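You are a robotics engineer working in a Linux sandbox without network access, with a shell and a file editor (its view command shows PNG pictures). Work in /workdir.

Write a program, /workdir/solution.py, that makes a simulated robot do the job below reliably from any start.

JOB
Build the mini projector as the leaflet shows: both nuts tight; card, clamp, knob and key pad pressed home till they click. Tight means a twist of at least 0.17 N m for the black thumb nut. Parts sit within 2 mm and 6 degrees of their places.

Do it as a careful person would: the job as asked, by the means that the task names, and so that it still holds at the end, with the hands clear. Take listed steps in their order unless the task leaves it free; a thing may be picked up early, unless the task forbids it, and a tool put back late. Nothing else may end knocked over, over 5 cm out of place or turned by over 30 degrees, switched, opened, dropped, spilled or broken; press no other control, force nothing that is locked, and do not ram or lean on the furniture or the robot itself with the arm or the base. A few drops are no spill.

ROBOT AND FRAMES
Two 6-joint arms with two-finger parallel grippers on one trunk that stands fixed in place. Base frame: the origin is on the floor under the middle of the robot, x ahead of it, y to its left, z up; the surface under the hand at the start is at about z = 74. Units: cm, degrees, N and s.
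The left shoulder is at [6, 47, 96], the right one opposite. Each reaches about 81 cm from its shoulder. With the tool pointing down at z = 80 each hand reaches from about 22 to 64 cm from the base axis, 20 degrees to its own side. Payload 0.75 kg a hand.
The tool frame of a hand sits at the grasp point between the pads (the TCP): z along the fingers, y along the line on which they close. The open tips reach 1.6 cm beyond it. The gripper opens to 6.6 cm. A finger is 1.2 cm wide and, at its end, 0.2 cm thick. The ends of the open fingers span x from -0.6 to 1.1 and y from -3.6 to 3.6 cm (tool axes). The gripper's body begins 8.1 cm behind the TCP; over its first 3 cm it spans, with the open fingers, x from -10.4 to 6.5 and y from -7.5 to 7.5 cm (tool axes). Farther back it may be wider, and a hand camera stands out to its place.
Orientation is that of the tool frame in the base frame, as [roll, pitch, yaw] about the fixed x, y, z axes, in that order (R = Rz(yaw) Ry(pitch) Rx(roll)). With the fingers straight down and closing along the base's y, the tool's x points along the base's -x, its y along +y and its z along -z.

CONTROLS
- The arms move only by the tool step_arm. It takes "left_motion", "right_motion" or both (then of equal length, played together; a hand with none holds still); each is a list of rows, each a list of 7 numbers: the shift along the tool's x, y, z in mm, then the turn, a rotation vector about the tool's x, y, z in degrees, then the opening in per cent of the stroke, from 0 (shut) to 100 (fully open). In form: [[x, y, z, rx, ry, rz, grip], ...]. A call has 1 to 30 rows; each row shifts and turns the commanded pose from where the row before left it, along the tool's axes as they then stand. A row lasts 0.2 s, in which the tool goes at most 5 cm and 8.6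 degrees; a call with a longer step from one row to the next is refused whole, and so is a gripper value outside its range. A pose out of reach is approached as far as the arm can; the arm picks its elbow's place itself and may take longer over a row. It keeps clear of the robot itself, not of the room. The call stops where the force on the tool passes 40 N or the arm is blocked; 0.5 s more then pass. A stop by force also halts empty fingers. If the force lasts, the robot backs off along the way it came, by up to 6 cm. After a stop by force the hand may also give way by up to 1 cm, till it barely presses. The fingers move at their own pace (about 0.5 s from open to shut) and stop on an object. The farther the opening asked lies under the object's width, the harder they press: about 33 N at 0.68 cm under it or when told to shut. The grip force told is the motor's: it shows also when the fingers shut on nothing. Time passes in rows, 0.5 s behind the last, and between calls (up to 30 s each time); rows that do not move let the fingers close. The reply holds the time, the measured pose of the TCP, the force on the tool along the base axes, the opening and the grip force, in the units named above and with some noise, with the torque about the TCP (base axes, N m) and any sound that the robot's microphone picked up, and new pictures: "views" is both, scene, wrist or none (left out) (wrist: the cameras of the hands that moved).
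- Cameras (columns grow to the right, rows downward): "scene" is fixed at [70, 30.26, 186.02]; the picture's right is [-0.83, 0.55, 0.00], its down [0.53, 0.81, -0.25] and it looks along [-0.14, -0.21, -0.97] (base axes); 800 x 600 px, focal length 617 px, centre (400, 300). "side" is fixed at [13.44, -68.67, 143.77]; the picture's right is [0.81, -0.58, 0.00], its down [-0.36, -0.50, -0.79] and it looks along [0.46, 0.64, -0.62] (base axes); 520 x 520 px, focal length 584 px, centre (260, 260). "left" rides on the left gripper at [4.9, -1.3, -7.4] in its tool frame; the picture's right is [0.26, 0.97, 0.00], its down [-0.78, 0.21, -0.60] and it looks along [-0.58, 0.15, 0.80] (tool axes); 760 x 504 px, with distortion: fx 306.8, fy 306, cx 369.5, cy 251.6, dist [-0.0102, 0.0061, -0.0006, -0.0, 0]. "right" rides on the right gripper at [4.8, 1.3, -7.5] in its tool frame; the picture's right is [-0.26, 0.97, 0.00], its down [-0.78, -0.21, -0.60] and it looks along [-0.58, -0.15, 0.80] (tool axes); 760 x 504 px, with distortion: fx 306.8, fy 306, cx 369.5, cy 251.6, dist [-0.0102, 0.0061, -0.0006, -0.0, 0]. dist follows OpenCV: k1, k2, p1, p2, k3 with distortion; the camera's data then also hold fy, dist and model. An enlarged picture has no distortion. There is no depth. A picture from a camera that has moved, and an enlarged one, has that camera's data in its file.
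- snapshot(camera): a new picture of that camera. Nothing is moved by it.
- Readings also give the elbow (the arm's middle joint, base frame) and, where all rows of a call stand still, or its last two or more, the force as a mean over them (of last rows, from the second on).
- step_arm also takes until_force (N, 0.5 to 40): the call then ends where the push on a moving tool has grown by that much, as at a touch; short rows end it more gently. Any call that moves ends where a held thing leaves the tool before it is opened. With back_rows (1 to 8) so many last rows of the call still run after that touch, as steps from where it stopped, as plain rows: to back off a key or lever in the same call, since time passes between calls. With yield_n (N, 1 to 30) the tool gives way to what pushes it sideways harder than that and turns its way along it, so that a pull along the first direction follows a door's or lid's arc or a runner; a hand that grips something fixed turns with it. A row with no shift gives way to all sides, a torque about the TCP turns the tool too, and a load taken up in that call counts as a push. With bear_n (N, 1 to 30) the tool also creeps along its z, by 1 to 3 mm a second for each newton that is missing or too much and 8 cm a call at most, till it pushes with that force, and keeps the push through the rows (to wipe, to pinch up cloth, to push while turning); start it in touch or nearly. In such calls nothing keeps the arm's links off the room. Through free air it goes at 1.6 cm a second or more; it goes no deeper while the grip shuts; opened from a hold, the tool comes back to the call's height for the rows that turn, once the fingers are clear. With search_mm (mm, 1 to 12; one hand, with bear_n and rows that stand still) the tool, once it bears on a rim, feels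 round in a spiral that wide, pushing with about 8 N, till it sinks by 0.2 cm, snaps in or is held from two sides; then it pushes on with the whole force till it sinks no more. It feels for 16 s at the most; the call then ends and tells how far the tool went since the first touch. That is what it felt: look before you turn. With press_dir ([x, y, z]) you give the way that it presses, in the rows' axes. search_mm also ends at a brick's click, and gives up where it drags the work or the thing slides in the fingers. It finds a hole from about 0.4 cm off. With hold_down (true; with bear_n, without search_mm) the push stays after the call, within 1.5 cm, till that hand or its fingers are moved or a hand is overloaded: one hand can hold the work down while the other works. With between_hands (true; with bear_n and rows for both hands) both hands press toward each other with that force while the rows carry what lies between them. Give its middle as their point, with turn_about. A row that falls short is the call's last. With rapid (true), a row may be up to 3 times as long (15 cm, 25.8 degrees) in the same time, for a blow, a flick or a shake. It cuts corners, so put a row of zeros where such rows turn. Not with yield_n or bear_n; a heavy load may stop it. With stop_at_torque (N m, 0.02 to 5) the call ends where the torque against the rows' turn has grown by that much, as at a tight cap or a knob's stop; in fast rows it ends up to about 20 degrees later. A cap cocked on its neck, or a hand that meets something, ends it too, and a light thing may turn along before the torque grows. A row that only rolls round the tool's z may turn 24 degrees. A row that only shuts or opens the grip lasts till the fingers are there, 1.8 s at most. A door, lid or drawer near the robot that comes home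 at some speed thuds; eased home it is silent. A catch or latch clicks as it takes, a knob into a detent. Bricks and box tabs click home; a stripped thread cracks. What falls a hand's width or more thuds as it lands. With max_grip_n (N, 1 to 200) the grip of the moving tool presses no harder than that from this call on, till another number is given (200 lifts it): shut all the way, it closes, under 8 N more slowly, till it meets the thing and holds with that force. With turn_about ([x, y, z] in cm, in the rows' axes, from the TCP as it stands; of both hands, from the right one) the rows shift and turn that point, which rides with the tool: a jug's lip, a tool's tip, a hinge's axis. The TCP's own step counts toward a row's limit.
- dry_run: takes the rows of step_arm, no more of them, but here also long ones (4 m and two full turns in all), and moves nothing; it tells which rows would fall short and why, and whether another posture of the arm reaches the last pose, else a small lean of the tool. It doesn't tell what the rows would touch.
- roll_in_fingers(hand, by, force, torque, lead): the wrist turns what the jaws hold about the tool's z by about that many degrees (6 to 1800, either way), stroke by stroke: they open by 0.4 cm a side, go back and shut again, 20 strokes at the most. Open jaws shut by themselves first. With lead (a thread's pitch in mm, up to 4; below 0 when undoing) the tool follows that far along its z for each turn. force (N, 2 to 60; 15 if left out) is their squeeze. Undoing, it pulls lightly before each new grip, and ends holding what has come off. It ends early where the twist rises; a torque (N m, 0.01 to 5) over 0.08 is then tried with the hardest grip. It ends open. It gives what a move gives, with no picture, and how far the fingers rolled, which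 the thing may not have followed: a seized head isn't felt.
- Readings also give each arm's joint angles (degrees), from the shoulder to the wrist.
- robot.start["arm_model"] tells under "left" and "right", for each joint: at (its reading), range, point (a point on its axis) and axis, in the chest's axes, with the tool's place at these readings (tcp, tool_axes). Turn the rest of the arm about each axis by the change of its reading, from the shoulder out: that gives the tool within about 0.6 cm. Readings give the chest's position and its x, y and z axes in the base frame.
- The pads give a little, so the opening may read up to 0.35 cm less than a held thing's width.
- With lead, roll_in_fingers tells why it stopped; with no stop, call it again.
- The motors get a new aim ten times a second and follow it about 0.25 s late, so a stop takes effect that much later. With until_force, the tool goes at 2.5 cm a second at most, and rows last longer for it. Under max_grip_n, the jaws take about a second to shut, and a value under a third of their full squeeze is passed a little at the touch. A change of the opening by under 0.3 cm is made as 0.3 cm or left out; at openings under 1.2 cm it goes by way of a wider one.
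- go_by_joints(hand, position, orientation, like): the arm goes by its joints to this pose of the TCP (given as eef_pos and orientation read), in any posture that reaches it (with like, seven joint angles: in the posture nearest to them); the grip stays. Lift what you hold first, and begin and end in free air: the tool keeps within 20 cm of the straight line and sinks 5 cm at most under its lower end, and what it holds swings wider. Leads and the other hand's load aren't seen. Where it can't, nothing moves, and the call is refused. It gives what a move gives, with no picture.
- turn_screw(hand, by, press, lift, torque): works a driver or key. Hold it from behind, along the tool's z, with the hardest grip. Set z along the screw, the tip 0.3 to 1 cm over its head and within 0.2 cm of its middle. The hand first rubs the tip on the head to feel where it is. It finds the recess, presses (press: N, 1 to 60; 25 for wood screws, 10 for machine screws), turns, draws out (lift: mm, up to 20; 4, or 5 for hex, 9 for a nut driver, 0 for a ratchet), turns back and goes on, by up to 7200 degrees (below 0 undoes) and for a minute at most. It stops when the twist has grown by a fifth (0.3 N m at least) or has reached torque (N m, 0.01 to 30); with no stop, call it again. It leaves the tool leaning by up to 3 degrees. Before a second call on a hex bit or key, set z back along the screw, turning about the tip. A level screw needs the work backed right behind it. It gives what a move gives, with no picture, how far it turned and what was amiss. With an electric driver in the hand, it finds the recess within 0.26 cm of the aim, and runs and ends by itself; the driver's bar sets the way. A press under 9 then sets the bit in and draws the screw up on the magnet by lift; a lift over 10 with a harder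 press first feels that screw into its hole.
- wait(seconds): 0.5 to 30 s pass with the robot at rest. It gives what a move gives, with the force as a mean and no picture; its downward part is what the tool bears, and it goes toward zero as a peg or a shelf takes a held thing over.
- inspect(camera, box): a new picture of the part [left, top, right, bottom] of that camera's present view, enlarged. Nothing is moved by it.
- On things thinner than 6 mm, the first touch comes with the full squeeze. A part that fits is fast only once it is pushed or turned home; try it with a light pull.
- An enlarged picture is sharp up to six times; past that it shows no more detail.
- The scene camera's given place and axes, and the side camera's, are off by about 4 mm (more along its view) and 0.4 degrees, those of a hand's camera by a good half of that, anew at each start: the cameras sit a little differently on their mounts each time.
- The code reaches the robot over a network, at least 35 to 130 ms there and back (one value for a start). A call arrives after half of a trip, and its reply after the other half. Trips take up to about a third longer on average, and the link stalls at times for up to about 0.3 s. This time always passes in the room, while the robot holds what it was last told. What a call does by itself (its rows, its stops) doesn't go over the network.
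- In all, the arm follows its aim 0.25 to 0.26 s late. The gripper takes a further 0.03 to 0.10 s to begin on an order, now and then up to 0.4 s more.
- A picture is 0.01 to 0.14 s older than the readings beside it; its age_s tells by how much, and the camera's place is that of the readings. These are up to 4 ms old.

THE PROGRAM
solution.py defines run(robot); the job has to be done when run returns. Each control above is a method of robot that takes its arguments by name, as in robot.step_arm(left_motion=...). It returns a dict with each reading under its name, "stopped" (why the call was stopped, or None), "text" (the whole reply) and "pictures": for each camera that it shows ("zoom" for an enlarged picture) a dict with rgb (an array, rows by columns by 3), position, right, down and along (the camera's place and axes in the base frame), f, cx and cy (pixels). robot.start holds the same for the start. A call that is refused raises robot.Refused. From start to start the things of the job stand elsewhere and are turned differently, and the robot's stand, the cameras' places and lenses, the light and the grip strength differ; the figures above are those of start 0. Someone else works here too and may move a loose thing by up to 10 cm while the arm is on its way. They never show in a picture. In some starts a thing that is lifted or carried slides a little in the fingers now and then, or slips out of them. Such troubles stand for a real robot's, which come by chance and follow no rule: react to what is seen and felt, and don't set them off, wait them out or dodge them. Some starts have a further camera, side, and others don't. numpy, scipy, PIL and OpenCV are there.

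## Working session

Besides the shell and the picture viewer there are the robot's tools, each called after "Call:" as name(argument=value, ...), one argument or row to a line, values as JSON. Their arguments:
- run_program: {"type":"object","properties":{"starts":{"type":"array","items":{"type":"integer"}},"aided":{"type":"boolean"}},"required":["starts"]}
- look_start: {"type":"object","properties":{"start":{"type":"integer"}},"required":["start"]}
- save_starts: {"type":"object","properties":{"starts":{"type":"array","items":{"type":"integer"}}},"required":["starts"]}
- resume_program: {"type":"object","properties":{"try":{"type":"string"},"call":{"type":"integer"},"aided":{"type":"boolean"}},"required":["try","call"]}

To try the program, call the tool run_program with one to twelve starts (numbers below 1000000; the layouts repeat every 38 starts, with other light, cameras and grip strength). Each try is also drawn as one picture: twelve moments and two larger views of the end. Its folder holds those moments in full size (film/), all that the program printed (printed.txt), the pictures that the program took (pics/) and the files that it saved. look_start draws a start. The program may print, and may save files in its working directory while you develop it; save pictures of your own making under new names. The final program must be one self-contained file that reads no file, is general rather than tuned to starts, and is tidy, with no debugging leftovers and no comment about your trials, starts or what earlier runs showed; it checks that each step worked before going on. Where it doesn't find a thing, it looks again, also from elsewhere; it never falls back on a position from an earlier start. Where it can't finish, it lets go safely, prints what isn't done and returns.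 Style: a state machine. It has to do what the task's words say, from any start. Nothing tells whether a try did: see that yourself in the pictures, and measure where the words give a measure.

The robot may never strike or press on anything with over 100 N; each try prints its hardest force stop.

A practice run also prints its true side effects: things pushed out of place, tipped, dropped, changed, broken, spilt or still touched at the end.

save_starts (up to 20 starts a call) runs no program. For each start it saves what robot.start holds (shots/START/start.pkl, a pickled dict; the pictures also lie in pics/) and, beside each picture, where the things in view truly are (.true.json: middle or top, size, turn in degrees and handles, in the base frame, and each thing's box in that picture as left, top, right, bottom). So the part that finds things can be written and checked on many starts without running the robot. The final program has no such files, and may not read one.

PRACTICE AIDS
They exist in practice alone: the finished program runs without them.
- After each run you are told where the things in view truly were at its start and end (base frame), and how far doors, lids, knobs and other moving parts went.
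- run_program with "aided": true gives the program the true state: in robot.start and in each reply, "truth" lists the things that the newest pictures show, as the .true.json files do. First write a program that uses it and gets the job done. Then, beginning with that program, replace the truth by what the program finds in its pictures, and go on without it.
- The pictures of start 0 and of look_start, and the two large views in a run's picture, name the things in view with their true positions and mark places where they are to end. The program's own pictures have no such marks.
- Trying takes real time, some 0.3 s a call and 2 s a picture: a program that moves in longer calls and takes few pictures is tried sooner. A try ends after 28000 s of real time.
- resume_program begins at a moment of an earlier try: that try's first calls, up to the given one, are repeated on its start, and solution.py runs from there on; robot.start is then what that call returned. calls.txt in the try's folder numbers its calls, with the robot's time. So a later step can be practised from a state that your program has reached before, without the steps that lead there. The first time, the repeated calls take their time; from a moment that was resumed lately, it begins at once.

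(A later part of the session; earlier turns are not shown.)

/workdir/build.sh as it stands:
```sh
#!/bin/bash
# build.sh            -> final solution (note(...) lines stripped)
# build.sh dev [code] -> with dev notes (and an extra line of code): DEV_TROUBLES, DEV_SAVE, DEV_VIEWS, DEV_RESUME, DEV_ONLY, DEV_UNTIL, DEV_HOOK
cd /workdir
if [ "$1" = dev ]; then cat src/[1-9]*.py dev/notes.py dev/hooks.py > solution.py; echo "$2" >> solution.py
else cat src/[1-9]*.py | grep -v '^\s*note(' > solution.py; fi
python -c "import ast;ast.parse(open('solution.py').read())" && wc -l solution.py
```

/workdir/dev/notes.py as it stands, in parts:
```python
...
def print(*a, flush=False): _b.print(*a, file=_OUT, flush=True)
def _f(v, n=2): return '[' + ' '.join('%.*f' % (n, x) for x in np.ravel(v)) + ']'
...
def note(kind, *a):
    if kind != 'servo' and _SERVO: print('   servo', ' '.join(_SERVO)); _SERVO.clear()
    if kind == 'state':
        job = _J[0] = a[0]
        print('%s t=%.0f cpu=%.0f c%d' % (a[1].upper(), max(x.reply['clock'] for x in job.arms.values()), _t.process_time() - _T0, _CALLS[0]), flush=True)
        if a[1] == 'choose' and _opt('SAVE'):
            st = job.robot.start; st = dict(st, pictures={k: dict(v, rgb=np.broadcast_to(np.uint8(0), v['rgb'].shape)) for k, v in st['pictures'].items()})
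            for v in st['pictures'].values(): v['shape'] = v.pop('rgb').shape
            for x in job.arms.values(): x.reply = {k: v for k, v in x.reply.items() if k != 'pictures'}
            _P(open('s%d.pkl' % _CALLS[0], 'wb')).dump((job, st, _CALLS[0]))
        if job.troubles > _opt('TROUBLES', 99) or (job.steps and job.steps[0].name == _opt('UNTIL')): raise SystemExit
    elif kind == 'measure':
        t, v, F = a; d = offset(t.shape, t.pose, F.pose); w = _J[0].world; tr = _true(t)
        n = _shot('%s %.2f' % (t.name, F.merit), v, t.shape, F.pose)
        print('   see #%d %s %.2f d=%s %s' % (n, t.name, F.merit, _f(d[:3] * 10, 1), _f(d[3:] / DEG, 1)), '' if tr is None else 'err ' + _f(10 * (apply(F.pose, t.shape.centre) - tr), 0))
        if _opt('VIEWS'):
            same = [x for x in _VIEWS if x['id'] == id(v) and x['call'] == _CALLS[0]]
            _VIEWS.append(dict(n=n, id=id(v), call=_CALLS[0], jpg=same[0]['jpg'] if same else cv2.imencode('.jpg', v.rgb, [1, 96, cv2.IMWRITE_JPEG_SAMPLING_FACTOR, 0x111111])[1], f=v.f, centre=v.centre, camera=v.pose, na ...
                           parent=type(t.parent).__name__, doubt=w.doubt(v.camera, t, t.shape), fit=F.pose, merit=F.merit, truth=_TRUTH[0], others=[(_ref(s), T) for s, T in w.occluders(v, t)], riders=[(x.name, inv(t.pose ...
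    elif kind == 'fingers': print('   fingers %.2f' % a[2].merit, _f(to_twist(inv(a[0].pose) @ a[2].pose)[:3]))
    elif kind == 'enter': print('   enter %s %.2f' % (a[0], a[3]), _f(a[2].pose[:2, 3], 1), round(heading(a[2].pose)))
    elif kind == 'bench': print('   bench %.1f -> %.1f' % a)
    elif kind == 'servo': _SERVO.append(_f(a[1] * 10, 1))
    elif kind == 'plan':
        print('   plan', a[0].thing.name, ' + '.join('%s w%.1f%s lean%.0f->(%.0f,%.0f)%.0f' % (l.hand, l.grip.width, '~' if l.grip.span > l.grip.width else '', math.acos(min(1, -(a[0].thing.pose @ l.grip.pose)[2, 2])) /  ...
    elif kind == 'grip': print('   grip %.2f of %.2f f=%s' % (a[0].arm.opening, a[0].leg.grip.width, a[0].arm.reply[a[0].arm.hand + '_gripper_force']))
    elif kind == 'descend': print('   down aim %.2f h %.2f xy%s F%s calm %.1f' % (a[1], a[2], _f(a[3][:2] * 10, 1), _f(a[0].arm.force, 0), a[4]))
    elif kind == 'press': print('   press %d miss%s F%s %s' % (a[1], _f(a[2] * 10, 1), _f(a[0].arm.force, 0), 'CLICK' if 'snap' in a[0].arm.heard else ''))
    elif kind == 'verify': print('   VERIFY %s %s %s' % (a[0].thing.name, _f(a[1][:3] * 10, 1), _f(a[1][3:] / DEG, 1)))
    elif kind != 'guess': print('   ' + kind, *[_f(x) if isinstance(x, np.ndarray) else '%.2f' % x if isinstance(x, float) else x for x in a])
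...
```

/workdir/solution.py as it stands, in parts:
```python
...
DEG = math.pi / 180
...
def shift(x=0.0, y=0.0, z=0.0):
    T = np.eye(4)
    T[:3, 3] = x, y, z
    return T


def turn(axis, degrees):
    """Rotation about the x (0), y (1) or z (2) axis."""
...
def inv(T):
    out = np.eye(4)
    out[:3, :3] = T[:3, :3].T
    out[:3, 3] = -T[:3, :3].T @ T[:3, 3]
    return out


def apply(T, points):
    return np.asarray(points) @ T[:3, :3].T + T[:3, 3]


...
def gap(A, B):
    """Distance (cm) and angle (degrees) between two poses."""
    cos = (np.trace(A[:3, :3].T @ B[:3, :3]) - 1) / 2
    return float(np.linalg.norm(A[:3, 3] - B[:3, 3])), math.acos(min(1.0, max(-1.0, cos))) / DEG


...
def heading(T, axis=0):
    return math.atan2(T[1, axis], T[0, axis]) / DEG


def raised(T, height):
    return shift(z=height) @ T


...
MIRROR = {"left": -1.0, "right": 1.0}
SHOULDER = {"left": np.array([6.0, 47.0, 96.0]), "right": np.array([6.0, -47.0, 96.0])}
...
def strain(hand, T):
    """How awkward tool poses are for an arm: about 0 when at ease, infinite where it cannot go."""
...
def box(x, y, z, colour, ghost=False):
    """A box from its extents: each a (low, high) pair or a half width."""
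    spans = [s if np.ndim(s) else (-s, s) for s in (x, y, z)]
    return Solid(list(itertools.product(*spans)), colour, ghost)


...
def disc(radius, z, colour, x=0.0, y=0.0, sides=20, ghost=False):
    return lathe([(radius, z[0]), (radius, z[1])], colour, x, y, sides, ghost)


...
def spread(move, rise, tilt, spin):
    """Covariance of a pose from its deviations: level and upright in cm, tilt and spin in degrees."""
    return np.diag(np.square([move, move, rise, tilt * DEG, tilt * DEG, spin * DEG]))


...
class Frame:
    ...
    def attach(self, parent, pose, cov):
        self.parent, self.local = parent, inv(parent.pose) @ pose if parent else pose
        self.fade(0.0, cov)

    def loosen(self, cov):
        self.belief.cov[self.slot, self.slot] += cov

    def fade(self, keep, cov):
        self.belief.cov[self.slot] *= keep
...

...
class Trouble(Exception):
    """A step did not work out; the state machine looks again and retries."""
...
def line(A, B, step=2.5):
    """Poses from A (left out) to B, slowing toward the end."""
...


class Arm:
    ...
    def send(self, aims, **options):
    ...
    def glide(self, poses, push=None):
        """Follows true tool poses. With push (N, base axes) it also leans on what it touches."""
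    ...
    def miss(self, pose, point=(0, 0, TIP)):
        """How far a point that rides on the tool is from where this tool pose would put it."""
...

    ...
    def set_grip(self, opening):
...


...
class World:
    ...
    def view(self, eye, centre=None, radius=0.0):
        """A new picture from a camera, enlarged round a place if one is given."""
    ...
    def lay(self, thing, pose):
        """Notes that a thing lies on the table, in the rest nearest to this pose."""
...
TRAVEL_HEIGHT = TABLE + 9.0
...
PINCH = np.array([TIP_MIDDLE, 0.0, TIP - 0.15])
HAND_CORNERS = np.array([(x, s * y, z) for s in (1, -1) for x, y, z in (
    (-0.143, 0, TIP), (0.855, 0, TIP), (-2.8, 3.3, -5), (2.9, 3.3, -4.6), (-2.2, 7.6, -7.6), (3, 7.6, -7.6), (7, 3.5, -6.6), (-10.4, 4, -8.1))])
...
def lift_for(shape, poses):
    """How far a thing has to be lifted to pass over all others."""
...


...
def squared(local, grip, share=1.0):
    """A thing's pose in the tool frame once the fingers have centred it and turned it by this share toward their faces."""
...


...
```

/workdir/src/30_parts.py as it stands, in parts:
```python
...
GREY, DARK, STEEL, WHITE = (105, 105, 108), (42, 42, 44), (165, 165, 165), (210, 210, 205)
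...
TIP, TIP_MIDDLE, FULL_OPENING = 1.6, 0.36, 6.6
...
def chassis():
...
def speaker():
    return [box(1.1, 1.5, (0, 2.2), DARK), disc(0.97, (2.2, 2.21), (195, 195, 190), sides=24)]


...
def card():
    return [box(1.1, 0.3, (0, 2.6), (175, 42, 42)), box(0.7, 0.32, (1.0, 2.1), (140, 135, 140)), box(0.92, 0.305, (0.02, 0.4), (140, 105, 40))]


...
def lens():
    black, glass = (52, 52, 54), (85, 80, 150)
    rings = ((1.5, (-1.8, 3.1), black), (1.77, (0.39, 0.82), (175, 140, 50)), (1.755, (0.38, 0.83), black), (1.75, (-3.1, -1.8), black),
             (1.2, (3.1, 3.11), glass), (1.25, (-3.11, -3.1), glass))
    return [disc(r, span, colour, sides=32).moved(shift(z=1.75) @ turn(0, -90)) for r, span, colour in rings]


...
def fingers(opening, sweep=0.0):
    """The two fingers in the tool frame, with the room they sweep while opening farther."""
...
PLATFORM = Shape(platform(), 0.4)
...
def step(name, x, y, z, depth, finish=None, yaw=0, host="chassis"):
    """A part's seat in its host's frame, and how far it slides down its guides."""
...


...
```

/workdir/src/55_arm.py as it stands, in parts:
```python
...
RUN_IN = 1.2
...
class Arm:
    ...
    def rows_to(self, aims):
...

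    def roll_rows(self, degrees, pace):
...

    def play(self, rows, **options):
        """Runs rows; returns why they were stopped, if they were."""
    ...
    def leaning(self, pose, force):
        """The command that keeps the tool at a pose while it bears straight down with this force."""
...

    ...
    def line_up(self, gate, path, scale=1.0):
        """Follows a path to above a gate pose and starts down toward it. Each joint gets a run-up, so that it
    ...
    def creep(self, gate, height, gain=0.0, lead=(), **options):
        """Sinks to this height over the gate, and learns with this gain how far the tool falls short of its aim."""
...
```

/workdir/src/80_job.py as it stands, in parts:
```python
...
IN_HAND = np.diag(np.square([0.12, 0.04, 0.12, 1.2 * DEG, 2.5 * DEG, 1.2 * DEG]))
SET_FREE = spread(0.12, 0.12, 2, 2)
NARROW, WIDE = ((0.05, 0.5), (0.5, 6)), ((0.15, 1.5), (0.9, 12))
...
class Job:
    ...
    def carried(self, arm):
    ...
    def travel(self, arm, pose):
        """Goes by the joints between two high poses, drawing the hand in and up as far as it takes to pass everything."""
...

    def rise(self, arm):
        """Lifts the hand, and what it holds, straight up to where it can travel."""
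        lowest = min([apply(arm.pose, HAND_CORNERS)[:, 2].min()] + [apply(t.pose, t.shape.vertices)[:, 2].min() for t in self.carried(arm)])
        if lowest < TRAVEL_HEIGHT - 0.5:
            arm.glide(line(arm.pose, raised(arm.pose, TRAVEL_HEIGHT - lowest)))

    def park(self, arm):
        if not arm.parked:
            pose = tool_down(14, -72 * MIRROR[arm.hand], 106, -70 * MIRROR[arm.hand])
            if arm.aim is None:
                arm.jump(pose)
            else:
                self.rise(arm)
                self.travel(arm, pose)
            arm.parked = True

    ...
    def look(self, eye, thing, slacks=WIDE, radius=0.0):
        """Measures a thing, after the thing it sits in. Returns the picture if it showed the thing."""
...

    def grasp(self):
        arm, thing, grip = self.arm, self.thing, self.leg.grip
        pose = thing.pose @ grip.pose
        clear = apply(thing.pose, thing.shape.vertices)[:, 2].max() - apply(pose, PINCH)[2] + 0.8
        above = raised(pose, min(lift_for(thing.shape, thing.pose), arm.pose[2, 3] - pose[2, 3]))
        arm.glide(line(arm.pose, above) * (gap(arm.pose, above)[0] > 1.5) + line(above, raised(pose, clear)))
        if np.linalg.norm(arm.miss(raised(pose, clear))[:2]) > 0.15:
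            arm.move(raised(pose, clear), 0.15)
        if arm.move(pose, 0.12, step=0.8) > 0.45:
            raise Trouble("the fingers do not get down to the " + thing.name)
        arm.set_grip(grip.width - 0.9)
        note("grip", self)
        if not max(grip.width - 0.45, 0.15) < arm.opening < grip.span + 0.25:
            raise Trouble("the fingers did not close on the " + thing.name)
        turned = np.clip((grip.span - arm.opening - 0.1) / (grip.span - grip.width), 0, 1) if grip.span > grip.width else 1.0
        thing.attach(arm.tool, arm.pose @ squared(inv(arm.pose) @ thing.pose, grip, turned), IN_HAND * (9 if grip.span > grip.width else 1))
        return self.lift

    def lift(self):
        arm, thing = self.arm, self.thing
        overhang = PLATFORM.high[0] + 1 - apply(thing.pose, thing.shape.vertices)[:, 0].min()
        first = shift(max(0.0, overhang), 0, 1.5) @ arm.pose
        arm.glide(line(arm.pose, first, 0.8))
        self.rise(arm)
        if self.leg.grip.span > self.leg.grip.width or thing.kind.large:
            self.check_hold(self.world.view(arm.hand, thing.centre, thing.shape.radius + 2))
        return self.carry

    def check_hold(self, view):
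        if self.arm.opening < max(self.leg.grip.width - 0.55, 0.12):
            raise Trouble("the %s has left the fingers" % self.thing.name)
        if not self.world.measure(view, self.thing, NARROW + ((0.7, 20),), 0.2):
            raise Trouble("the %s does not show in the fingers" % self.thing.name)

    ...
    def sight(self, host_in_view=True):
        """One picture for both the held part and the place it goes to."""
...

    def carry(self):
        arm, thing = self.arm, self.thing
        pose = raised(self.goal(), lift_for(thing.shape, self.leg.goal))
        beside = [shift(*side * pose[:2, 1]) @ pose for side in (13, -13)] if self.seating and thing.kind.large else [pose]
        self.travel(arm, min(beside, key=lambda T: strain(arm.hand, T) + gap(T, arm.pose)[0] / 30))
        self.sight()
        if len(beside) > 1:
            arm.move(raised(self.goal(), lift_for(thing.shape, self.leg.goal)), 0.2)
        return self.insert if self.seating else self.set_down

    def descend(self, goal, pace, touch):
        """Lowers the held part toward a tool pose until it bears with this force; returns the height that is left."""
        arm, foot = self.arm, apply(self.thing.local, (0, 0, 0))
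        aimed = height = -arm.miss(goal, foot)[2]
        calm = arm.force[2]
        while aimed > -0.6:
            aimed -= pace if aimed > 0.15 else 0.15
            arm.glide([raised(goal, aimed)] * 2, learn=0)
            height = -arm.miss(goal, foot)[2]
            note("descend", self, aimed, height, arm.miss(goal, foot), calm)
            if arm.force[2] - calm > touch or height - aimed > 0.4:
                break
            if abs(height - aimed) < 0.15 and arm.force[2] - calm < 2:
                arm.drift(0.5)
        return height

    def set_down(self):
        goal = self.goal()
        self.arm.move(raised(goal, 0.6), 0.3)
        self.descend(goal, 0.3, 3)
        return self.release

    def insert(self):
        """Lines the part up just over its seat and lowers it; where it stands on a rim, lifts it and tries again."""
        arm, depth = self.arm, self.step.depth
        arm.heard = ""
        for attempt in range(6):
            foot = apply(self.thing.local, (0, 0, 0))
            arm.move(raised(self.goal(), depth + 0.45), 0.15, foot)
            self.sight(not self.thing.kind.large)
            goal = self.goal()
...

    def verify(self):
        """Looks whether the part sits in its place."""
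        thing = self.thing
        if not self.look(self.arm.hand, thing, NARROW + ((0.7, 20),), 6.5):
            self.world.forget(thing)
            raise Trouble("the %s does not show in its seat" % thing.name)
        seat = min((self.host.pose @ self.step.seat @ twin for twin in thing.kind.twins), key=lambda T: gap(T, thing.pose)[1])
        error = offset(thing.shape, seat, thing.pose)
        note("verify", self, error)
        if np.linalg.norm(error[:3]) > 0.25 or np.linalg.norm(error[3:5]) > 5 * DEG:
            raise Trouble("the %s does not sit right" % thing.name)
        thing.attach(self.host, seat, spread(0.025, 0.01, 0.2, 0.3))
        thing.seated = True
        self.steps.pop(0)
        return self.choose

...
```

View /tmp/a.png

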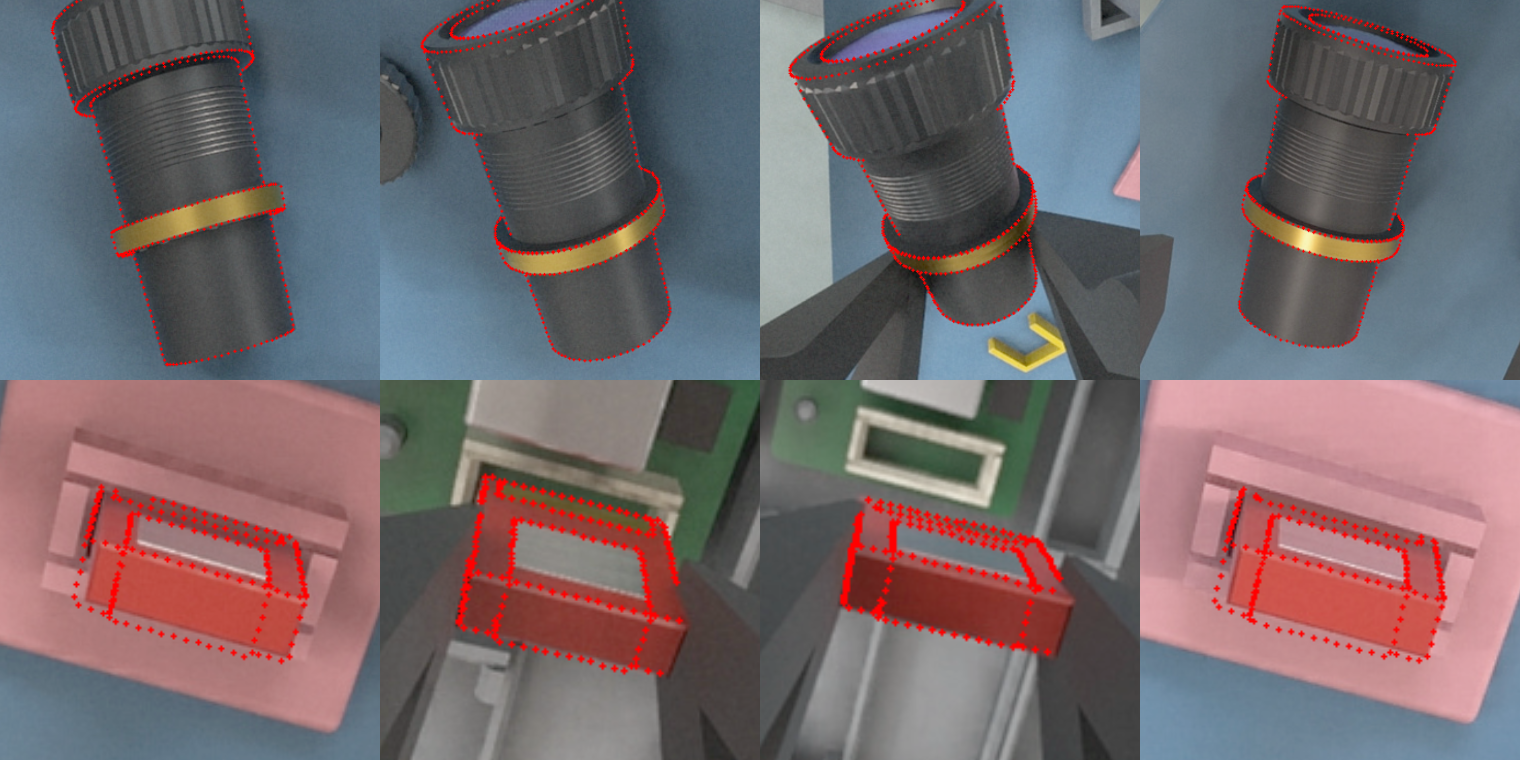

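```bash
cd /workdir; python - <<'EOF'
p='src/30_parts.py'; s=open(p).read()
s=s.replace("(1.77, (0.39, 0.82), (175, 140, 50)), (1.755, (0.38, 0.83), black), (1.75, (-3.1, -1.8), black),","(1.815, (0.39, 0.84), (175, 140, 50)), (1.8, (0.38, 0.85), black), (1.79, (-3.1, -1.8), black),")
s=s.replace("box(0.7, 0.32, (1.0, 2.1), (140, 135, 140)), box(0.92, 0.305, (0.02, 0.4), (140, 105, 40))]","box(0.73, 0.33, (1.05, 2.15), (140, 135, 140)), box(0.93, 0.305, (0.02, 0.5), (140, 105, 40))]")
s=s.replace("box(1.1, 1.5, (0, 2.2), DARK), disc(0.97, (2.2, 2.21),","box(1.1, 1.5, (0, 2.2), DARK), disc(0.957, (2.2, 2.27),")
open(p,'w').write(s)

p='src/80_job.py'; s=open(p).read()
a=s.index('    def grasp(self):'); b=s.index('    def lift(self):')
s=s[:a]+'''    def grasp(self):
        """Looks once more from just above the part, sinks round it and shuts the fingers."""
        arm, thing, grip = self.arm, self.thing, self.leg.grip
        pose = thing.pose @ grip.pose
        clear = apply(thing.pose, thing.shape.vertices)[:, 2].max() - apply(pose, PINCH)[2]
        above = raised(pose, max(clear + 2 * RUN_IN, min(lift_for(thing.shape, thing.pose), arm.pose[2, 3] - pose[2, 3])))
        arm.line_up(raised(pose, clear), line(arm.pose, above) * (gap(arm.pose, above)[0] > 1.5) + line(above, raised(pose, clear + 2 * RUN_IN)))
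        if not self.look(arm.hand, thing, NARROW) or gap(pose, thing.pose @ grip.pose)[0] > 0.6:
            self.rise(arm)
            raise Trouble("the %s has moved" % thing.name)
        pose = thing.pose @ grip.pose
        arm.creep(raised(pose, clear), 0.4, 0.5)
        arm.creep(raised(pose, clear), -clear, 0.3, until_force=15)
        if arm.miss(pose)[2] < -0.12:
            arm.creep(raised(pose, clear), -clear + 0.7 * max(arm.miss(pose)[2], -0.3))
        if np.linalg.norm(arm.miss(pose)) > 0.45:
            raise Trouble("the fingers do not get down to the " + thing.name)
        arm.set_grip(grip.width - 0.9, max_grip_n=200)
        note("grip", self)
        if not max(grip.width - 0.45, 0.15) < arm.opening < grip.span + 0.25:
            raise Trouble("the fingers did not close on the " + thing.name)
        turned = np.clip((grip.span - arm.opening - 0.1) / (grip.span - grip.width), 0, 1) if grip.span > grip.width else 1.0
        thing.attach(arm.tool, arm.pose @ squared(inv(arm.pose) @ thing.pose, grip, turned), IN_HAND * (9 if grip.span > grip.width else 1))
        return self.lift

'''+s[b:]
a=s.index('    def lift(self):'); b=s.index('    def check_hold(')
s=s[:a]+'''    def lift(self):
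        arm, thing = self.arm, self.thing
        overhang = PLATFORM.high[0] + 1 - apply(thing.pose, thing.shape.vertices)[:, 0].min()
        first = shift(max(0.0, overhang), 0, 1.8) @ arm.pose
        arm.glide(line(arm.pose, first, 0.8) + line(first, raised(first, max(0.0, self.headroom(arm) - 1.8))))
        if self.leg.grip.span > self.leg.grip.width or thing.kind.large:
            self.check_hold(self.world.view(arm.hand, thing.centre, thing.shape.radius + 2))
        return self.carry

'''+s[b:]
a=s.index('    def rise(self'); b=s.index('    def park(')
s=s[:a]+'''    def headroom(self, arm):
        """How far the hand, with what it holds, has to rise before it can travel."""
        return TRAVEL_HEIGHT - min([apply(arm.pose, HAND_CORNERS)[:, 2].min()] + [
            apply(thing.pose, thing.shape.vertices)[:, 2].min() for thing in self.carried(arm)])

    def rise(self, arm):
        if self.headroom(arm) > 0.5:
            arm.glide(line(arm.pose, raised(arm.pose, self.headroom(arm))))

'''+s[b:]
a=s.index('    def carry(self):'); b=s.index('    def verify(')
s=s[:a]+'''    def carry(self):
        arm, thing = self.arm, self.thing
        pose = raised(self.goal(), lift_for(thing.shape, self.leg.goal))
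        beside = [shift(*side * pose[:2, 1]) @ pose for side in (13, -13)] if self.seating and thing.kind.large else [pose]
        self.travel(arm, min(beside, key=lambda T: strain(arm.hand, T) + gap(T, arm.pose)[0] / 30))
        self.sight()
        if len(beside) > 1:
            arm.glide(line(arm.pose, raised(self.goal(), lift_for(thing.shape, self.leg.goal))))
        return self.insert if self.seating else self.set_down

    def height(self):
        """How far the held part's foot is above its place."""
        return -self.arm.miss(self.goal(), self.thing.local[:3, 3])[2]

    def way_down(self, gate):
        """Poses that bring the held part squarely over a gate and down toward it."""
        arm = self.arm
        above = raised(gate, max(arm.pose[2, 3] - gate[2, 3], 2 * RUN_IN))
        return line(arm.pose, above) + line(above, raised(gate, 2 * RUN_IN))

    def set_down(self):
        arm, goal = self.arm, self.goal()
        arm.line_up(goal, self.way_down(goal), 0.0)
        arm.creep(goal, 0.3, 0.5)
        arm.creep(goal, -0.3)
        return self.release

    def insert(self):
        """Lowers the part into its seat; where it stands on a rim, lifts it, looks again and tries a little to one side."""
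        arm, depth, large = self.arm, self.step.depth, self.thing.kind.large
        arm.heard, mouth = "", 5.6 if large else depth
        for attempt in range(8):
            aside = shift(*(0.13 * np.array([math.cos(2.4 * attempt), math.sin(2.4 * attempt)]) * (attempt > 1)))
            gate = raised(aside @ self.goal(), depth if attempt else mouth)
            arm.line_up(gate, self.way_down(gate), 0.5 if large else 1.0)
            self.sight(not large)
            gate = raised(aside @ self.goal(), depth if attempt else mouth)
            over = depth + self.goal()[2, 3] - gate[2, 3]
            for height, gain in ((over + 2.2, 0.5), (over + 1.2, 0.4), (over + 0.75, 0.5), (over + 0.35, 0.4), (over - 0.5, 0.0)):
                if height < arm.height - 0.3:
                    arm.creep(gate, height, gain)
            note("descend", self, self.height(), depth, arm.miss(self.goal(), self.thing.local[:3, 3]))
            if self.step.finish == "screw":
                return self.screw
            if self.height() < depth - 0.25 or "snap" in arm.heard:
                arm.creep(gate, over - depth - 0.25)
                return self.press if self.step.finish or self.height() > 0.12 else self.release
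        raise Trouble("the %s does not enter its seat" % self.thing.name)

    def press(self):
        """Pushes the part home through the grip, harder and harder until it clicks or is down."""
        arm = self.arm
        pose = raised(arm.pose, -max(0.0, min(self.height(), 0.25)))
        for force in (10, 15, 20) if self.step.finish else (6, 11):
            note("press", self, force, self.height())
            if "snap" in arm.heard or (not self.step.finish and self.height() < 0.1):
                break
            arm.send([arm.leaning(pose, force)] * 2)
        note("press", self, 0, self.height())
        arm.send([arm.leaning(arm.pose, 0)])
        return self.release

    def screw(self):
        """Runs the nut down stroke by stroke with a light grip, then tightens it with a hard one."""
        arm, stud = self.arm, self.host.pose @ self.step.seat
        low = shift(*stud[:2, 3] - arm.pose[:2, 3], stud[2, 3] + TIP + 0.3 - arm.pose[2, 3]) @ arm.pose
        pose = arm.pose
        for stroke in range(14):
            sweep = min(300.0, 150 - MIRROR[arm.hand] * arm.joints.read[5])
            rows = arm.rows_to([arm.leaning(pose, 3)]) + arm.roll_rows(sweep, 24) if sweep > 30 else []
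            stopped = rows and arm.play(rows, stop_at_torque=0.08)
            note("stroke", self, sweep, stopped)
            if stopped:
                break
            arm.grip = self.leg.grip.width + 0.8
            back = -150 - MIRROR[arm.hand] * arm.joints.read[5]
            arm.play(arm.rows_to([arm.aim] * 2) + arm.roll_rows(back, 24))
            pose = low @ turn(2, heading(inv(low) @ arm.pose))
            arm.glide([pose] * 2)
            note("servo", arm, arm.miss(pose))
            arm.set_grip(0, max_grip_n=12)
        arm.set_grip(0, max_grip_n=200)
        for torque in (0.15, 0.2, 0.25):
            stopped = arm.play(arm.roll_rows(40, 2), stop_at_torque=torque)
            note("stroke", self, torque, stopped)
        return self.release

    def release(self):
        arm, thing = self.arm, self.thing
        if self.seating:
            thing.attach(self.host, self.leg.goal if self.step.finish == "screw" else thing.pose, SET_FREE)
            self.chassis.loosen(spread(0.05, 0.003, 0.02, 0.3))
        else:
            self.world.lay(thing, thing.pose)
            thing.fade(0.0, spread(0.4, 0.02, 0.1, 3))
            self.cleared.append(thing)
        arm.set_grip(self.leg.grip.span + (0.5 if self.seating else 1.0))
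        arm.glide(line(arm.pose, raised(arm.pose, max(5.0, self.headroom(arm))), 1.5))
        if self.seating and self.step.finish == "click" and "snap" not in arm.heard:
            return self.push_home
        return self.verify if self.seating else self.choose

    def push_home(self):
        """Presses on the part's top with the shut fingertips until it clicks."""
        arm, thing = self.arm, self.thing
        self.look(arm.hand, thing, NARROW, 6.5)
        top = apply(thing.pose, (0, 0, thing.shape.high[2]))
        bearing = math.atan2(*(top - SHOULDER[arm.hand])[1::-1]) / DEG
        pose = min((shift(*top) @ turn(2, bearing) @ turn(1, -lean) @ turn(2, heading(thing.pose) + quarter - bearing) @ turn(1, 180)
                    @ shift(-TIP_MIDDLE, 0, -TIP) for lean in (0, 10, 20) for quarter in (0, 180)), key=lambda T: strain(arm.hand, T))
        arm.grip = 0.0
        self.travel(arm, raised(pose, 5))
        arm.line_up(pose, self.way_down(pose))
        arm.creep(pose, 0.4, 0.5)
        arm.creep(pose, -0.2)
        for force in (14, 20, 25, 29, 33):
            stopped = arm.play(arm.rows_to([arm.leaning(pose, force)] * 2))
            note("press", self, force, -arm.miss(pose)[2])
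            if stopped or "snap" in arm.heard:
                break
        arm.send([arm.leaning(arm.pose, 0)])
        arm.grip = 3.0
        arm.glide(line(arm.pose, raised(pose, 5), 1.5))
        return self.verify

'''+s[b:]
open(p,'w').write(s)
p='dev/notes.py'; s=open(p).read()
s=s.replace("""print('   down aim %.2f h %.2f xy%s F%s calm %.1f' % (a[1], a[2], _f(a[3][:2] * 10, 1), _f(a[0].arm.force, 0), a[4]))""","""print('   DOWN h %.2f of %.2f xy%s F%s %s' % (a[1], a[2], _f(a[3][:2] * 10, 1), _f(a[0].arm.force, 0), 'RIM' if a[1] > a[2] - 0.25 else ''))
    elif kind == 'stroke': x = a[0].arm; print('   stroke %.2f twist %.2f z %.2f q6 %.0f open %.2f f %s F%s' % (a[1], x.twist, x.pose[2, 3], x.joints.read[5], x.opening, x.reply[x.hand + '_gripper_force'], _f(x.force, 0)), (a[2] or '')[:60])""")
s=s.replace("""print('   press %d miss%s F%s %s' % (a[1], _f(a[2] * 10, 1),""","""print('   press %d h %.2f F%s %s' % (a[1], a[2],""")
open(p,'w').write(s)
EOF
./build.sh dev "DEV_TROUBLES=2; DEV_SAVE=1; DEV_VIEWS=1; DEV_HOOK=lenient; DEV_ONLY=('cover','nut','knob')"; python -m pyflakes solution.py 2>&1 | head
```

```text
2202 solution.py
python3.13: No module named pyflakes
```

Call:
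run_program(
  starts=[5,8],
  aided=true,
)

```text
start 5: the program ran to its end; ended at 1408 s after 960 calls; force stops 0; side effects: none; picture: runs/022_start5/film.png
truly, at the start (base frame, cm): projector chassis middle [44.6, 11.3, 77.5], turned 85.0 degrees; finned lamp block middle [39.8, 28.6, 76.2], turned 104.0 degrees; reflector funnel middle [52.8, 53.0, 76.2], turned 70.0 degrees; grooved lens plate middle [48.0, 41.0, 76.8], turned -90.0 degrees; orange heat filter middle [48.0, 33.0, 76.8], turned -90.0 degrees; blue picture panel middle [48.0, 45.0, 76.8], turned -90.0 degrees; grooved lens plate middle [48.0, 29.0, 76.8], turned -90.0 degrees; green framed mirror middle [48.0, 37.0, 76.8], turned -90.0 degrees; cooling fan middle [54.2, -6.9, 76.0], turned -43.0 degrees; green main board middle [56.8, 21.4, 75.0], turned 75.0 degrees; speaker middle [40.0, 50.5, 75.1], turned 68.0 degrees; projector lens middle [29.5, 6.8, 75.8], turned -100.0 degrees; white projector cover middle [54.4, -30.3, 77.4], turned 87.0 degrees; red driver card middle [23.6, 25.0, 75.8], turned -121.0 degrees; yellow lens clamp middle [58.2, -14.2, 74.6], turned 67.0 degrees; black thumb nut middle [57.5, -0.2, 74.6], turned 139.0 degrees
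truly, at the end (base frame, cm): projector chassis middle [42.9, 11.0, 77.5], turned 95.0 degrees; finned lamp block middle [39.8, 28.6, 76.2], turned 104.0 degrees; reflector funnel middle [52.8, 53.0, 76.2], turned 70.0 degrees; grooved lens plate middle [48.0, 41.0, 76.8], turned -90.0 degrees; orange heat filter middle [48.0, 33.0, 76.8], turned -90.0 degrees; blue picture panel middle [48.0, 45.0, 76.8], turned -90.0 degrees; grooved lens plate middle [48.0, 29.0, 76.8], turned -90.0 degrees; green framed mirror middle [48.0, 37.0, 76.8], turned -90.0 degrees; cooling fan middle [54.2, -6.9, 76.0], turned -43.0 degrees; green main board middle [56.8, 21.4, 75.0], turned 75.0 degrees; speaker middle [40.0, 50.5, 75.1], turned 68.0 degrees; projector lens middle [29.5, 6.8, 75.8], turned -100.0 degrees; white projector cover middle [42.9, 11.0, 79.0], turned 95.0 degrees; red driver card middle [23.6, 25.0, 75.8], turned -121.0 degrees; yellow lens clamp middle [58.2, -14.2, 74.6], turned 67.0 degrees; black thumb nut middle [28.0, -31.5, 74.6], turned 35.0 degrees

start 8: the program ran to its end; ended at 192 s after 135 calls; force stops 0; side effects: none; picture: runs/022_start8/film.png
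truly, at the start (base frame, cm): projector chassis middle [47.0, 2.7, 77.5], turned -54.0 degrees; finned lamp block middle [30.9, 50.7, 76.2], turned -28.0 degrees; reflector funnel middle [57.6, 48.9, 76.2], turned 82.0 degrees; grooved lens plate middle [48.6, 34.3, 76.8], turned -66.0 degrees; orange heat filter middle [51.7, 27.0, 76.8], turned -66.0 degrees; blue picture panel middle [47.0, 38.0, 76.8], turned -66.0 degrees; grooved lens plate middle [53.3, 23.3, 76.8], turned -66.0 degrees; green framed mirror middle [50.2, 30.7, 76.8], turned -66.0 degrees; cooling fan middle [35.4, 39.8, 76.0], turned -106.0 degrees; green main board middle [26.1, 5.0, 75.0], turned -17.0 degrees; speaker middle [36.5, 46.2, 75.1], turned 108.0 degrees; projector lens middle [59.3, -14.7, 75.8], turned -175.0 degrees; white projector cover middle [52.6, -27.8, 77.4], turned 167.0 degrees; red driver card middle [24.8, 13.9, 75.8], turned -111.0 degrees; yellow lens clamp middle [36.4, -29.4, 74.6], turned -21.0 degrees; black thumb nut middle [30.2, -39.6, 74.6], turned -70.0 degrees
truly, at the end (base frame, cm): projector chassis middle [47.0, 2.7, 77.5], turned -54.0 degrees; finned lamp block middle [30.9, 50.7, 76.2], turned -28.0 degrees; reflector funnel middle [57.6, 48.9, 76.2], turned 82.0 degrees; grooved lens plate middle [48.6, 34.3, 76.8], turned -66.0 degrees; orange heat filter middle [51.7, 27.0, 76.8], turned -66.0 degrees; blue picture panel middle [47.0, 38.0, 76.8], turned -66.0 degrees; grooved lens plate middle [53.3, 23.3, 76.8], turned -66.0 degrees; green framed mirror middle [50.2, 30.7, 76.8], turned -66.0 degrees; cooling fan middle [35.4, 39.8, 76.0], turned -106.0 degrees; green main board middle [26.1, 5.0, 75.0], turned -17.0 degrees; speaker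 middle [36.5, 46.2, 75.1], turned 108.0 degrees; projector lens middle [59.3, -14.7, 75.8], turned -175.0 degrees; white projector cover middle [47.8, -35.5, 77.4], turned 76.0 degrees; red driver card middle [24.8, 13.9, 75.8], turned -111.0 degrees; yellow lens clamp middle [36.4, -29.4, 74.6], turned -21.0 degrees; black thumb nut middle [30.2, -39.6, 74.6], turned -70.0 degrees
```

```bash
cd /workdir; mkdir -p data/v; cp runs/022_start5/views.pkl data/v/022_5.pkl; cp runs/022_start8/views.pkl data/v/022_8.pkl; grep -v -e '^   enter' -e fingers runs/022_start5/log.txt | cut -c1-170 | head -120
```

```text
SURVEY t=0 cpu=0 c0
CHOOSE t=6 cpu=11 c20
   bench 42.4 -> 6.5
   plan cover right w1.3 lean45->(46,10)45
CALIBRATE t=6 cpu=12 c20
   see #1 cover 0.66 d=[-9.8 12.5 -2.6] [1.2 -0.1 2.2] err [-1 6 -2]
   see #2 cover 0.68 d=[-0.9 -1.1 -0.2] [-0.2 0.0 0.1] err [0 -10 0]
   see #3 cover 0.69 d=[0.4 -1.5 -0.6] [0.1 -0.3 0.1] err [1 -10 -0]
CHOOSE t=33 cpu=12 c26
   plan cover right w1.3 lean45->(45,10)45
APPROACH t=33 cpu=12 c26
   see #4 cover 0.66 d=[0.2 -0.2 -0.7] [-0.2 -0.4 -0.1] err [-1 -8 -0]
GRASP t=42 cpu=12 c29
   servo [-1.2 -0.8 0.0]
   see #5 cover 0.61 d=[0.2 0.1 -0.3] [-0.1 -0.4 -0.0] err [-2 -7 0]
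   servo [0.0 -0.2 -0.9] [2.2 0.2 0.2]
   grip 1.34 of 1.28 f=30.9
LIFT t=48 cpu=13 c34
   see #6 cover 0.62 d=[-0.0 -0.1 -0.1] [-0.0 -0.4 -0.0] err [-2 -6 -1]
CARRY t=51 cpu=13 c36
   see #7 cover 0.61 d=[0.0 -0.0 0.0] [-0.0 -0.0 -0.1] err [2 -5 -1]
   see #8 chassis 0.62 d=[-3.3 1.0 1.3] [0.2 -0.1 -0.4] err [2 -8 2]
INSERT t=58 cpu=13 c39
   servo [0.4 -0.3 2.1]
   see #9 cover 0.64 d=[0.0 0.0 0.0] [-0.0 -0.0 -0.0] err [4 -8 -1]
   servo [-0.6 1.4 -1.5] [-0.9 1.2 -0.5] [-1.8 2.0 0.5] [-1.9 1.9 0.6] [-2.9 0.7 -5.4]
   DOWN h 1.25 of 1.20 xy[-3.6 0.2] F[0 -1 2] RIM
   servo [3.7 -2.0 4.3]
   see #10 cover 0.63 d=[0.1 -0.0 0.0] [-0.1 -0.2 -0.1] err [4 -7 -0]
   servo [2.8 -1.8 3.0] [0.3 -0.7 -0.9] [0.5 -1.5 -3.9]
   DOWN h 1.10 of 1.20 xy[0.4 -2.0] F[-0 0 0] RIM
   servo [0.0 -0.9 -0.6]
   see #11 cover 0.61 d=[0.2 0.1 0.0] [0.1 -0.3 -0.5] err [4 -7 -1]
   servo [2.0 0.7 0.8] [1.4 1.8 1.8] [1.0 -0.6 -1.9]
   DOWN h 0.89 of 1.20 xy[1.1 0.8] F[-1 0 -0] 
   servo [0.9 -0.6 -1.5]
RELEASE t=78 cpu=13 c57
VERIFY t=81 cpu=13 c59
   see #12 chassis 0.00 d=[0.0 -0.0 0.0] [0.0 0.0 0.0] err [5 -7 1]
   see #13 cover 0.65 d=[-0.3 -0.0 0.1] [0.1 -0.3 -0.6] err [4 -8 -0]
   VERIFY cover [-1.2 -1.0 -0.9] [-0.1 -0.0 -0.3]
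CHOOSE t=81 cpu=14 c60
   plan nut right w2.2 lean0->(28,-4)0 + left w2.2 lean0->(41,19)0
APPROACH t=81 cpu=14 c60
   see #14 nut 0.41 d=[0.6 0.4 -3.2] [0.3 0.1 0.1] err [-188 -299 -3]
GRASP t=86 cpu=14 c62
   servo [-1.9 -1.4 -1.3]
   see #15 nut 0.00 d=[0.0 0.2 -0.0] [-0.0 -0.0 0.0] err [-189 -299 -0]
grasp: the nut has moved
RECOVER t=90 cpu=14 c65
CHOOSE t=91 cpu=14 c66
   plan nut right w2.2 lean0->(28,-4)0 + left w2.2 lean0->(41,19)0
APPROACH t=91 cpu=15 c66
   see #16 nut 0.00 d=[0.3 0.6 0.0] [0.0 0.0 -0.1] err [-188 -298 0]
approach: the nut is not where it was
RECOVER t=97 cpu=15 c73
CHOOSE t=99 cpu=15 c74
SURVEY t=99 cpu=15 c74
CHOOSE t=108 cpu=15 c78
   plan nut right w2.2 lean0->(28,-4)0 + left w2.2 lean0->(41,19)0
APPROACH t=108 cpu=16 c78
   see #17 nut 0.40 d=[0.3 1.1 -3.0] [0.2 -0.1 -4.8] err [-178 -356 -3]
GRASP t=114 cpu=16 c80
   servo [-0.4 -0.7 -1.3]
   see #18 nut 0.44 d=[1.5 0.5 -1.4] [0.2 0.2 -0.6] err [-177 -356 -1]
   servo [-1.2 0.3 -0.6] [0.1 -0.3 -2.2] [0.1 -0.3 -0.7]
   grip 2.07 of 2.20 f=32.8
LIFT t=121 cpu=16 c86
CARRY t=124 cpu=16 c87
   see #19 nut 0.56 d=[1.3 0.2 -1.9] [-1.1 2.1 0.3] err [-297 -37 89]
SET_DOWN t=127 cpu=16 c89
   servo [0.0 -0.7 -0.3] [0.2 -1.3 -0.8] [-0.2 -2.7 -2.4]
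RELEASE t=132 cpu=16 c92
CHOOSE t=136 cpu=16 c94
   plan nut left w2.2 lean0->(41,19)0
CALIBRATE t=145 cpu=17 c96
   see #20 chassis 0.00 d=[0.0 0.0 0.0] [0.0 0.0 0.0] err [6 -7 1]
   see #21 cover 0.59 d=[-12.3 -0.3 0.3] [-2.5 1.4 2.0] err [-6 -7 1]
   see #22 chassis 0.23 d=[-2.5 0.1 0.3] [0.1 0.1 -0.4] err [-3 -2 1]
   see #23 cover 0.64 d=[-1.1 0.3 0.6] [-0.6 0.4 0.2] err [-2 -2 1]
   see #24 chassis 0.23 d=[-3.0 -2.1 0.3] [0.1 -0.3 -1.8] err [-4 -4 1]
   see #25 cover 0.68 d=[-0.3 -0.7 -1.2] [-0.3 0.1 0.1] err [-1 -3 -1]
   see #26 rack 0.50 d=[-0.1 -1.6 1.3] [-0.0 0.0 -1.1] 
CHOOSE t=161 cpu=18 c103
   plan nut left w2.2 lean0->(40,20)0
APPROACH t=161 cpu=18 c103
   see #27 nut 0.34 d=[-6.0 5.4 -1.6] [-0.6 0.0 -0.8] err [-301 -30 -2]
GRASP t=167 cpu=18 c105
   servo [1.3 -2.3 1.1]
   see #28 nut 0.43 d=[0.4 -0.8 -2.2] [0.3 -0.1 1.2] err [-300 -31 -2]
   servo [-1.2 -0.7 -1.8] [0.4 -0.5 1.5]
   grip 2.07 of 2.20 f=32.6
LIFT t=173 cpu=18 c110
CARRY t=176 cpu=18 c111
   see #29 nut 0.45 d=[1.4 -1.6 -3.4] [3.9 -1.0 -0.3] err [-170 194 109]
   see #30 chassis 0.33 d=[0.0 1.1 1.4] [-1.0 -0.3 -0.0] err [-1 -1 2]
   see #31 cover 0.67 d=[0.5 0.3 -0.5] [-0.2 0.3 0.1] err [-1 -1 0]
INSERT t=178 cpu=19 c113
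   servo [-0.4 3.5 0.1]
   see #32 nut 0.43 d=[0.7 -0.7 -1.7] [0.9 -2.1 0.1] err [-175 192 81]
   see #33 chassis 0.28 d=[0.1 0.5 0.3] [-0.2 -0.1 0.1] err [-1 -1 1]
   see #34 cover 0.58 d=[0.7 0.2 -0.4] [-0.2 0.5 -0.2] err [-1 -1 0]
   servo [-0.6 1.2 -0.7] [-0.0 -0.2 -0.1] [-0.4 0.2 -1.4]
   DOWN h 0.44 of 0.80 xy[-0.5 0.2] F[1 -1 1] 
SCREW t=184 cpu=19 c118
   stroke 120.27 twist 0.04 z 82.69 q6 -150 open 2.02 f 30.8 F[4 -5 -1] 
   servo [-0.3 -2.4 -0.3]
   stroke 298.41 twist 0.03 z 81.90 q6 -149 open 2.07 f 9.9 F[3 -2 -0] 
   servo [0.6 -1.9 0.9]
   stroke 297.58 twist 0.09 z 81.82 q6 -149 open 2.10 f 10.0 F[3 -3 1] 
   servo [1.4 -4.1 3.0]
   stroke 297.28 twist 0.10 z 81.82 q6 -149 open 2.13 f 10.7 F[0 -1 5] 
   servo [-0.6 -1.3 -0.0]
   stroke 297.70 twist 0.10 z 81.81 q6 -149 open 1.93 f 9.5 F[4 -2 1] 
   TEXT c139 stopped in row 13 (left hand): the held thing left the tool; the commanded pose is now the measured one
   servo [1.0 -2.3 2.3]
   stroke 297.67 twist -0.00 z 81.77 q6 -124 open 0.00 f 0.2 F[0 -1 -1] stopped in row 13 (left hand): the held thing left the tool;
   stroke 0.15 twist 0.02 z 81.81 q6 -163 open 0.00 f 0.1 F[1 1 0] 
   stroke 0.20 twist -0.01 z 81.88 q6 -175 open 0.00 f 0.0 F[1 5 1] 
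   stroke 0.25 twist -0.04 z 82.12 q6 -175 open 0.00 f 0.0 F[7 5 7] 
```

```bash
cd /workdir; grep -v -e '^   enter' -e fingers runs/022_start8/log.txt | cut -c1-170 | tail -60
```

```text
   see #19 cover 0.63 d=[0.5 0.4 -0.8] [-0.1 0.0 -0.1] err [-3 -7 -0]
   servo [-0.6 0.1 -0.6] [-0.5 0.4 -0.4]
   grip 1.34 of 1.28 f=28.5
LIFT t=116 cpu=15 c82
   see #20 cover 0.54 d=[0.7 2.3 -0.6] [0.3 0.3 6.4] err [-3 -7 -1]
CARRY t=118 cpu=15 c84
   see #21 cover 0.50 d=[0.0 -0.0 -0.0] [-0.0 0.1 -0.0] err [-4 -7 -1]
SET_DOWN t=120 cpu=15 c86
   servo [0.2 -0.5 0.8] [1.2 -0.1 0.7] [0.4 0.2 -2.2]
RELEASE t=125 cpu=15 c89
CHOOSE t=128 cpu=15 c91
   plan cover right w1.3~ lean0->(48,-36)0
APPROACH t=128 cpu=15 c91
   see #22 cover 0.64 d=[-1.2 -0.3 -0.4] [-0.1 0.1 0.1] err [-3 -7 0]
GRASP t=130 cpu=15 c93
   servo [-1.8 -0.5 -0.5]
   see #23 cover 0.58 d=[0.6 0.3 -0.6] [-0.0 0.0 0.2] err [-3 -6 -0]
   servo [0.2 -1.3 -0.3] [0.3 0.1 0.3]
   grip 1.34 of 1.28 f=32.7
LIFT t=136 cpu=15 c98
   see #24 cover 0.52 d=[0.1 -0.4 -0.6] [0.3 0.2 7.3] err [-3 -7 -1]
CARRY t=138 cpu=16 c100
   see #25 cover 0.49 d=[-0.0 -0.1 -0.0] [-0.1 0.1 -0.1] err [-3 -7 -0]
SET_DOWN t=140 cpu=16 c102
   servo [1.4 1.9 0.5] [2.2 1.2 2.8] [2.1 1.2 -2.1]
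RELEASE t=145 cpu=16 c105
CHOOSE t=148 cpu=16 c107
   plan cover right w1.3~ lean0->(48,-36)0
APPROACH t=148 cpu=16 c107
   see #26 cover 0.65 d=[-0.7 -0.3 -0.4] [-0.1 0.0 -0.1] err [-4 -7 0]
GRASP t=149 cpu=16 c109
   servo [-1.0 -1.4 -1.3]
   see #27 cover 0.60 d=[0.7 0.7 -0.5] [0.1 -0.1 0.0] err [-3 -6 -0]
   servo [-0.3 -2.0 -1.0] [0.0 0.5 0.3]
   grip 1.34 of 1.28 f=28.5
LIFT t=155 cpu=16 c114
   TEXT c115 stopped in row 8 (right hand): the held thing left the tool; the commanded pose is now the measured one
lift: the right arm stopped in row 8 (right hand): the held thing left the tool; the commanded pose is now the measured one
RECOVER t=157 cpu=16 c115
CHOOSE t=159 cpu=16 c116
SURVEY t=159 cpu=16 c116
CHOOSE t=165 cpu=16 c119
   plan cover right w1.3~ lean0->(48,-36)0
APPROACH t=165 cpu=17 c119
   see #28 cover 0.61 d=[-1.7 1.2 0.0] [-0.2 0.1 0.4] err [-4 -7 1]
GRASP t=171 cpu=17 c121
   servo [-5.1 -0.2 -9.2]
   see #29 cover 0.66 d=[0.4 0.1 -0.5] [-0.1 0.1 0.1] err [-3 -6 0]
   servo [-5.5 -0.4 -8.8] [-5.7 -0.3 -8.1] [-5.6 -0.8 -8.6]
RECOVER t=177 cpu=17 c126
CHOOSE t=179 cpu=17 c128
   plan cover right w1.3~ lean0->(48,-36)0
APPROACH t=179 cpu=17 c128
   see #30 cover 0.66 d=[-0.3 -0.8 -0.2] [0.0 0.1 -0.1] err [-4 -7 0]
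GRASP t=186 cpu=17 c130
   servo [-5.4 -1.4 -8.9]
   see #31 cover 0.57 d=[0.2 0.3 -0.3] [0.1 0.3 -0.0] err [-3 -6 0]
   servo [-5.3 0.1 -8.5] [-5.5 -0.7 -8.5] [-5.2 -0.6 -8.3]
RECOVER t=192 cpu=17 c135
dev stop
```

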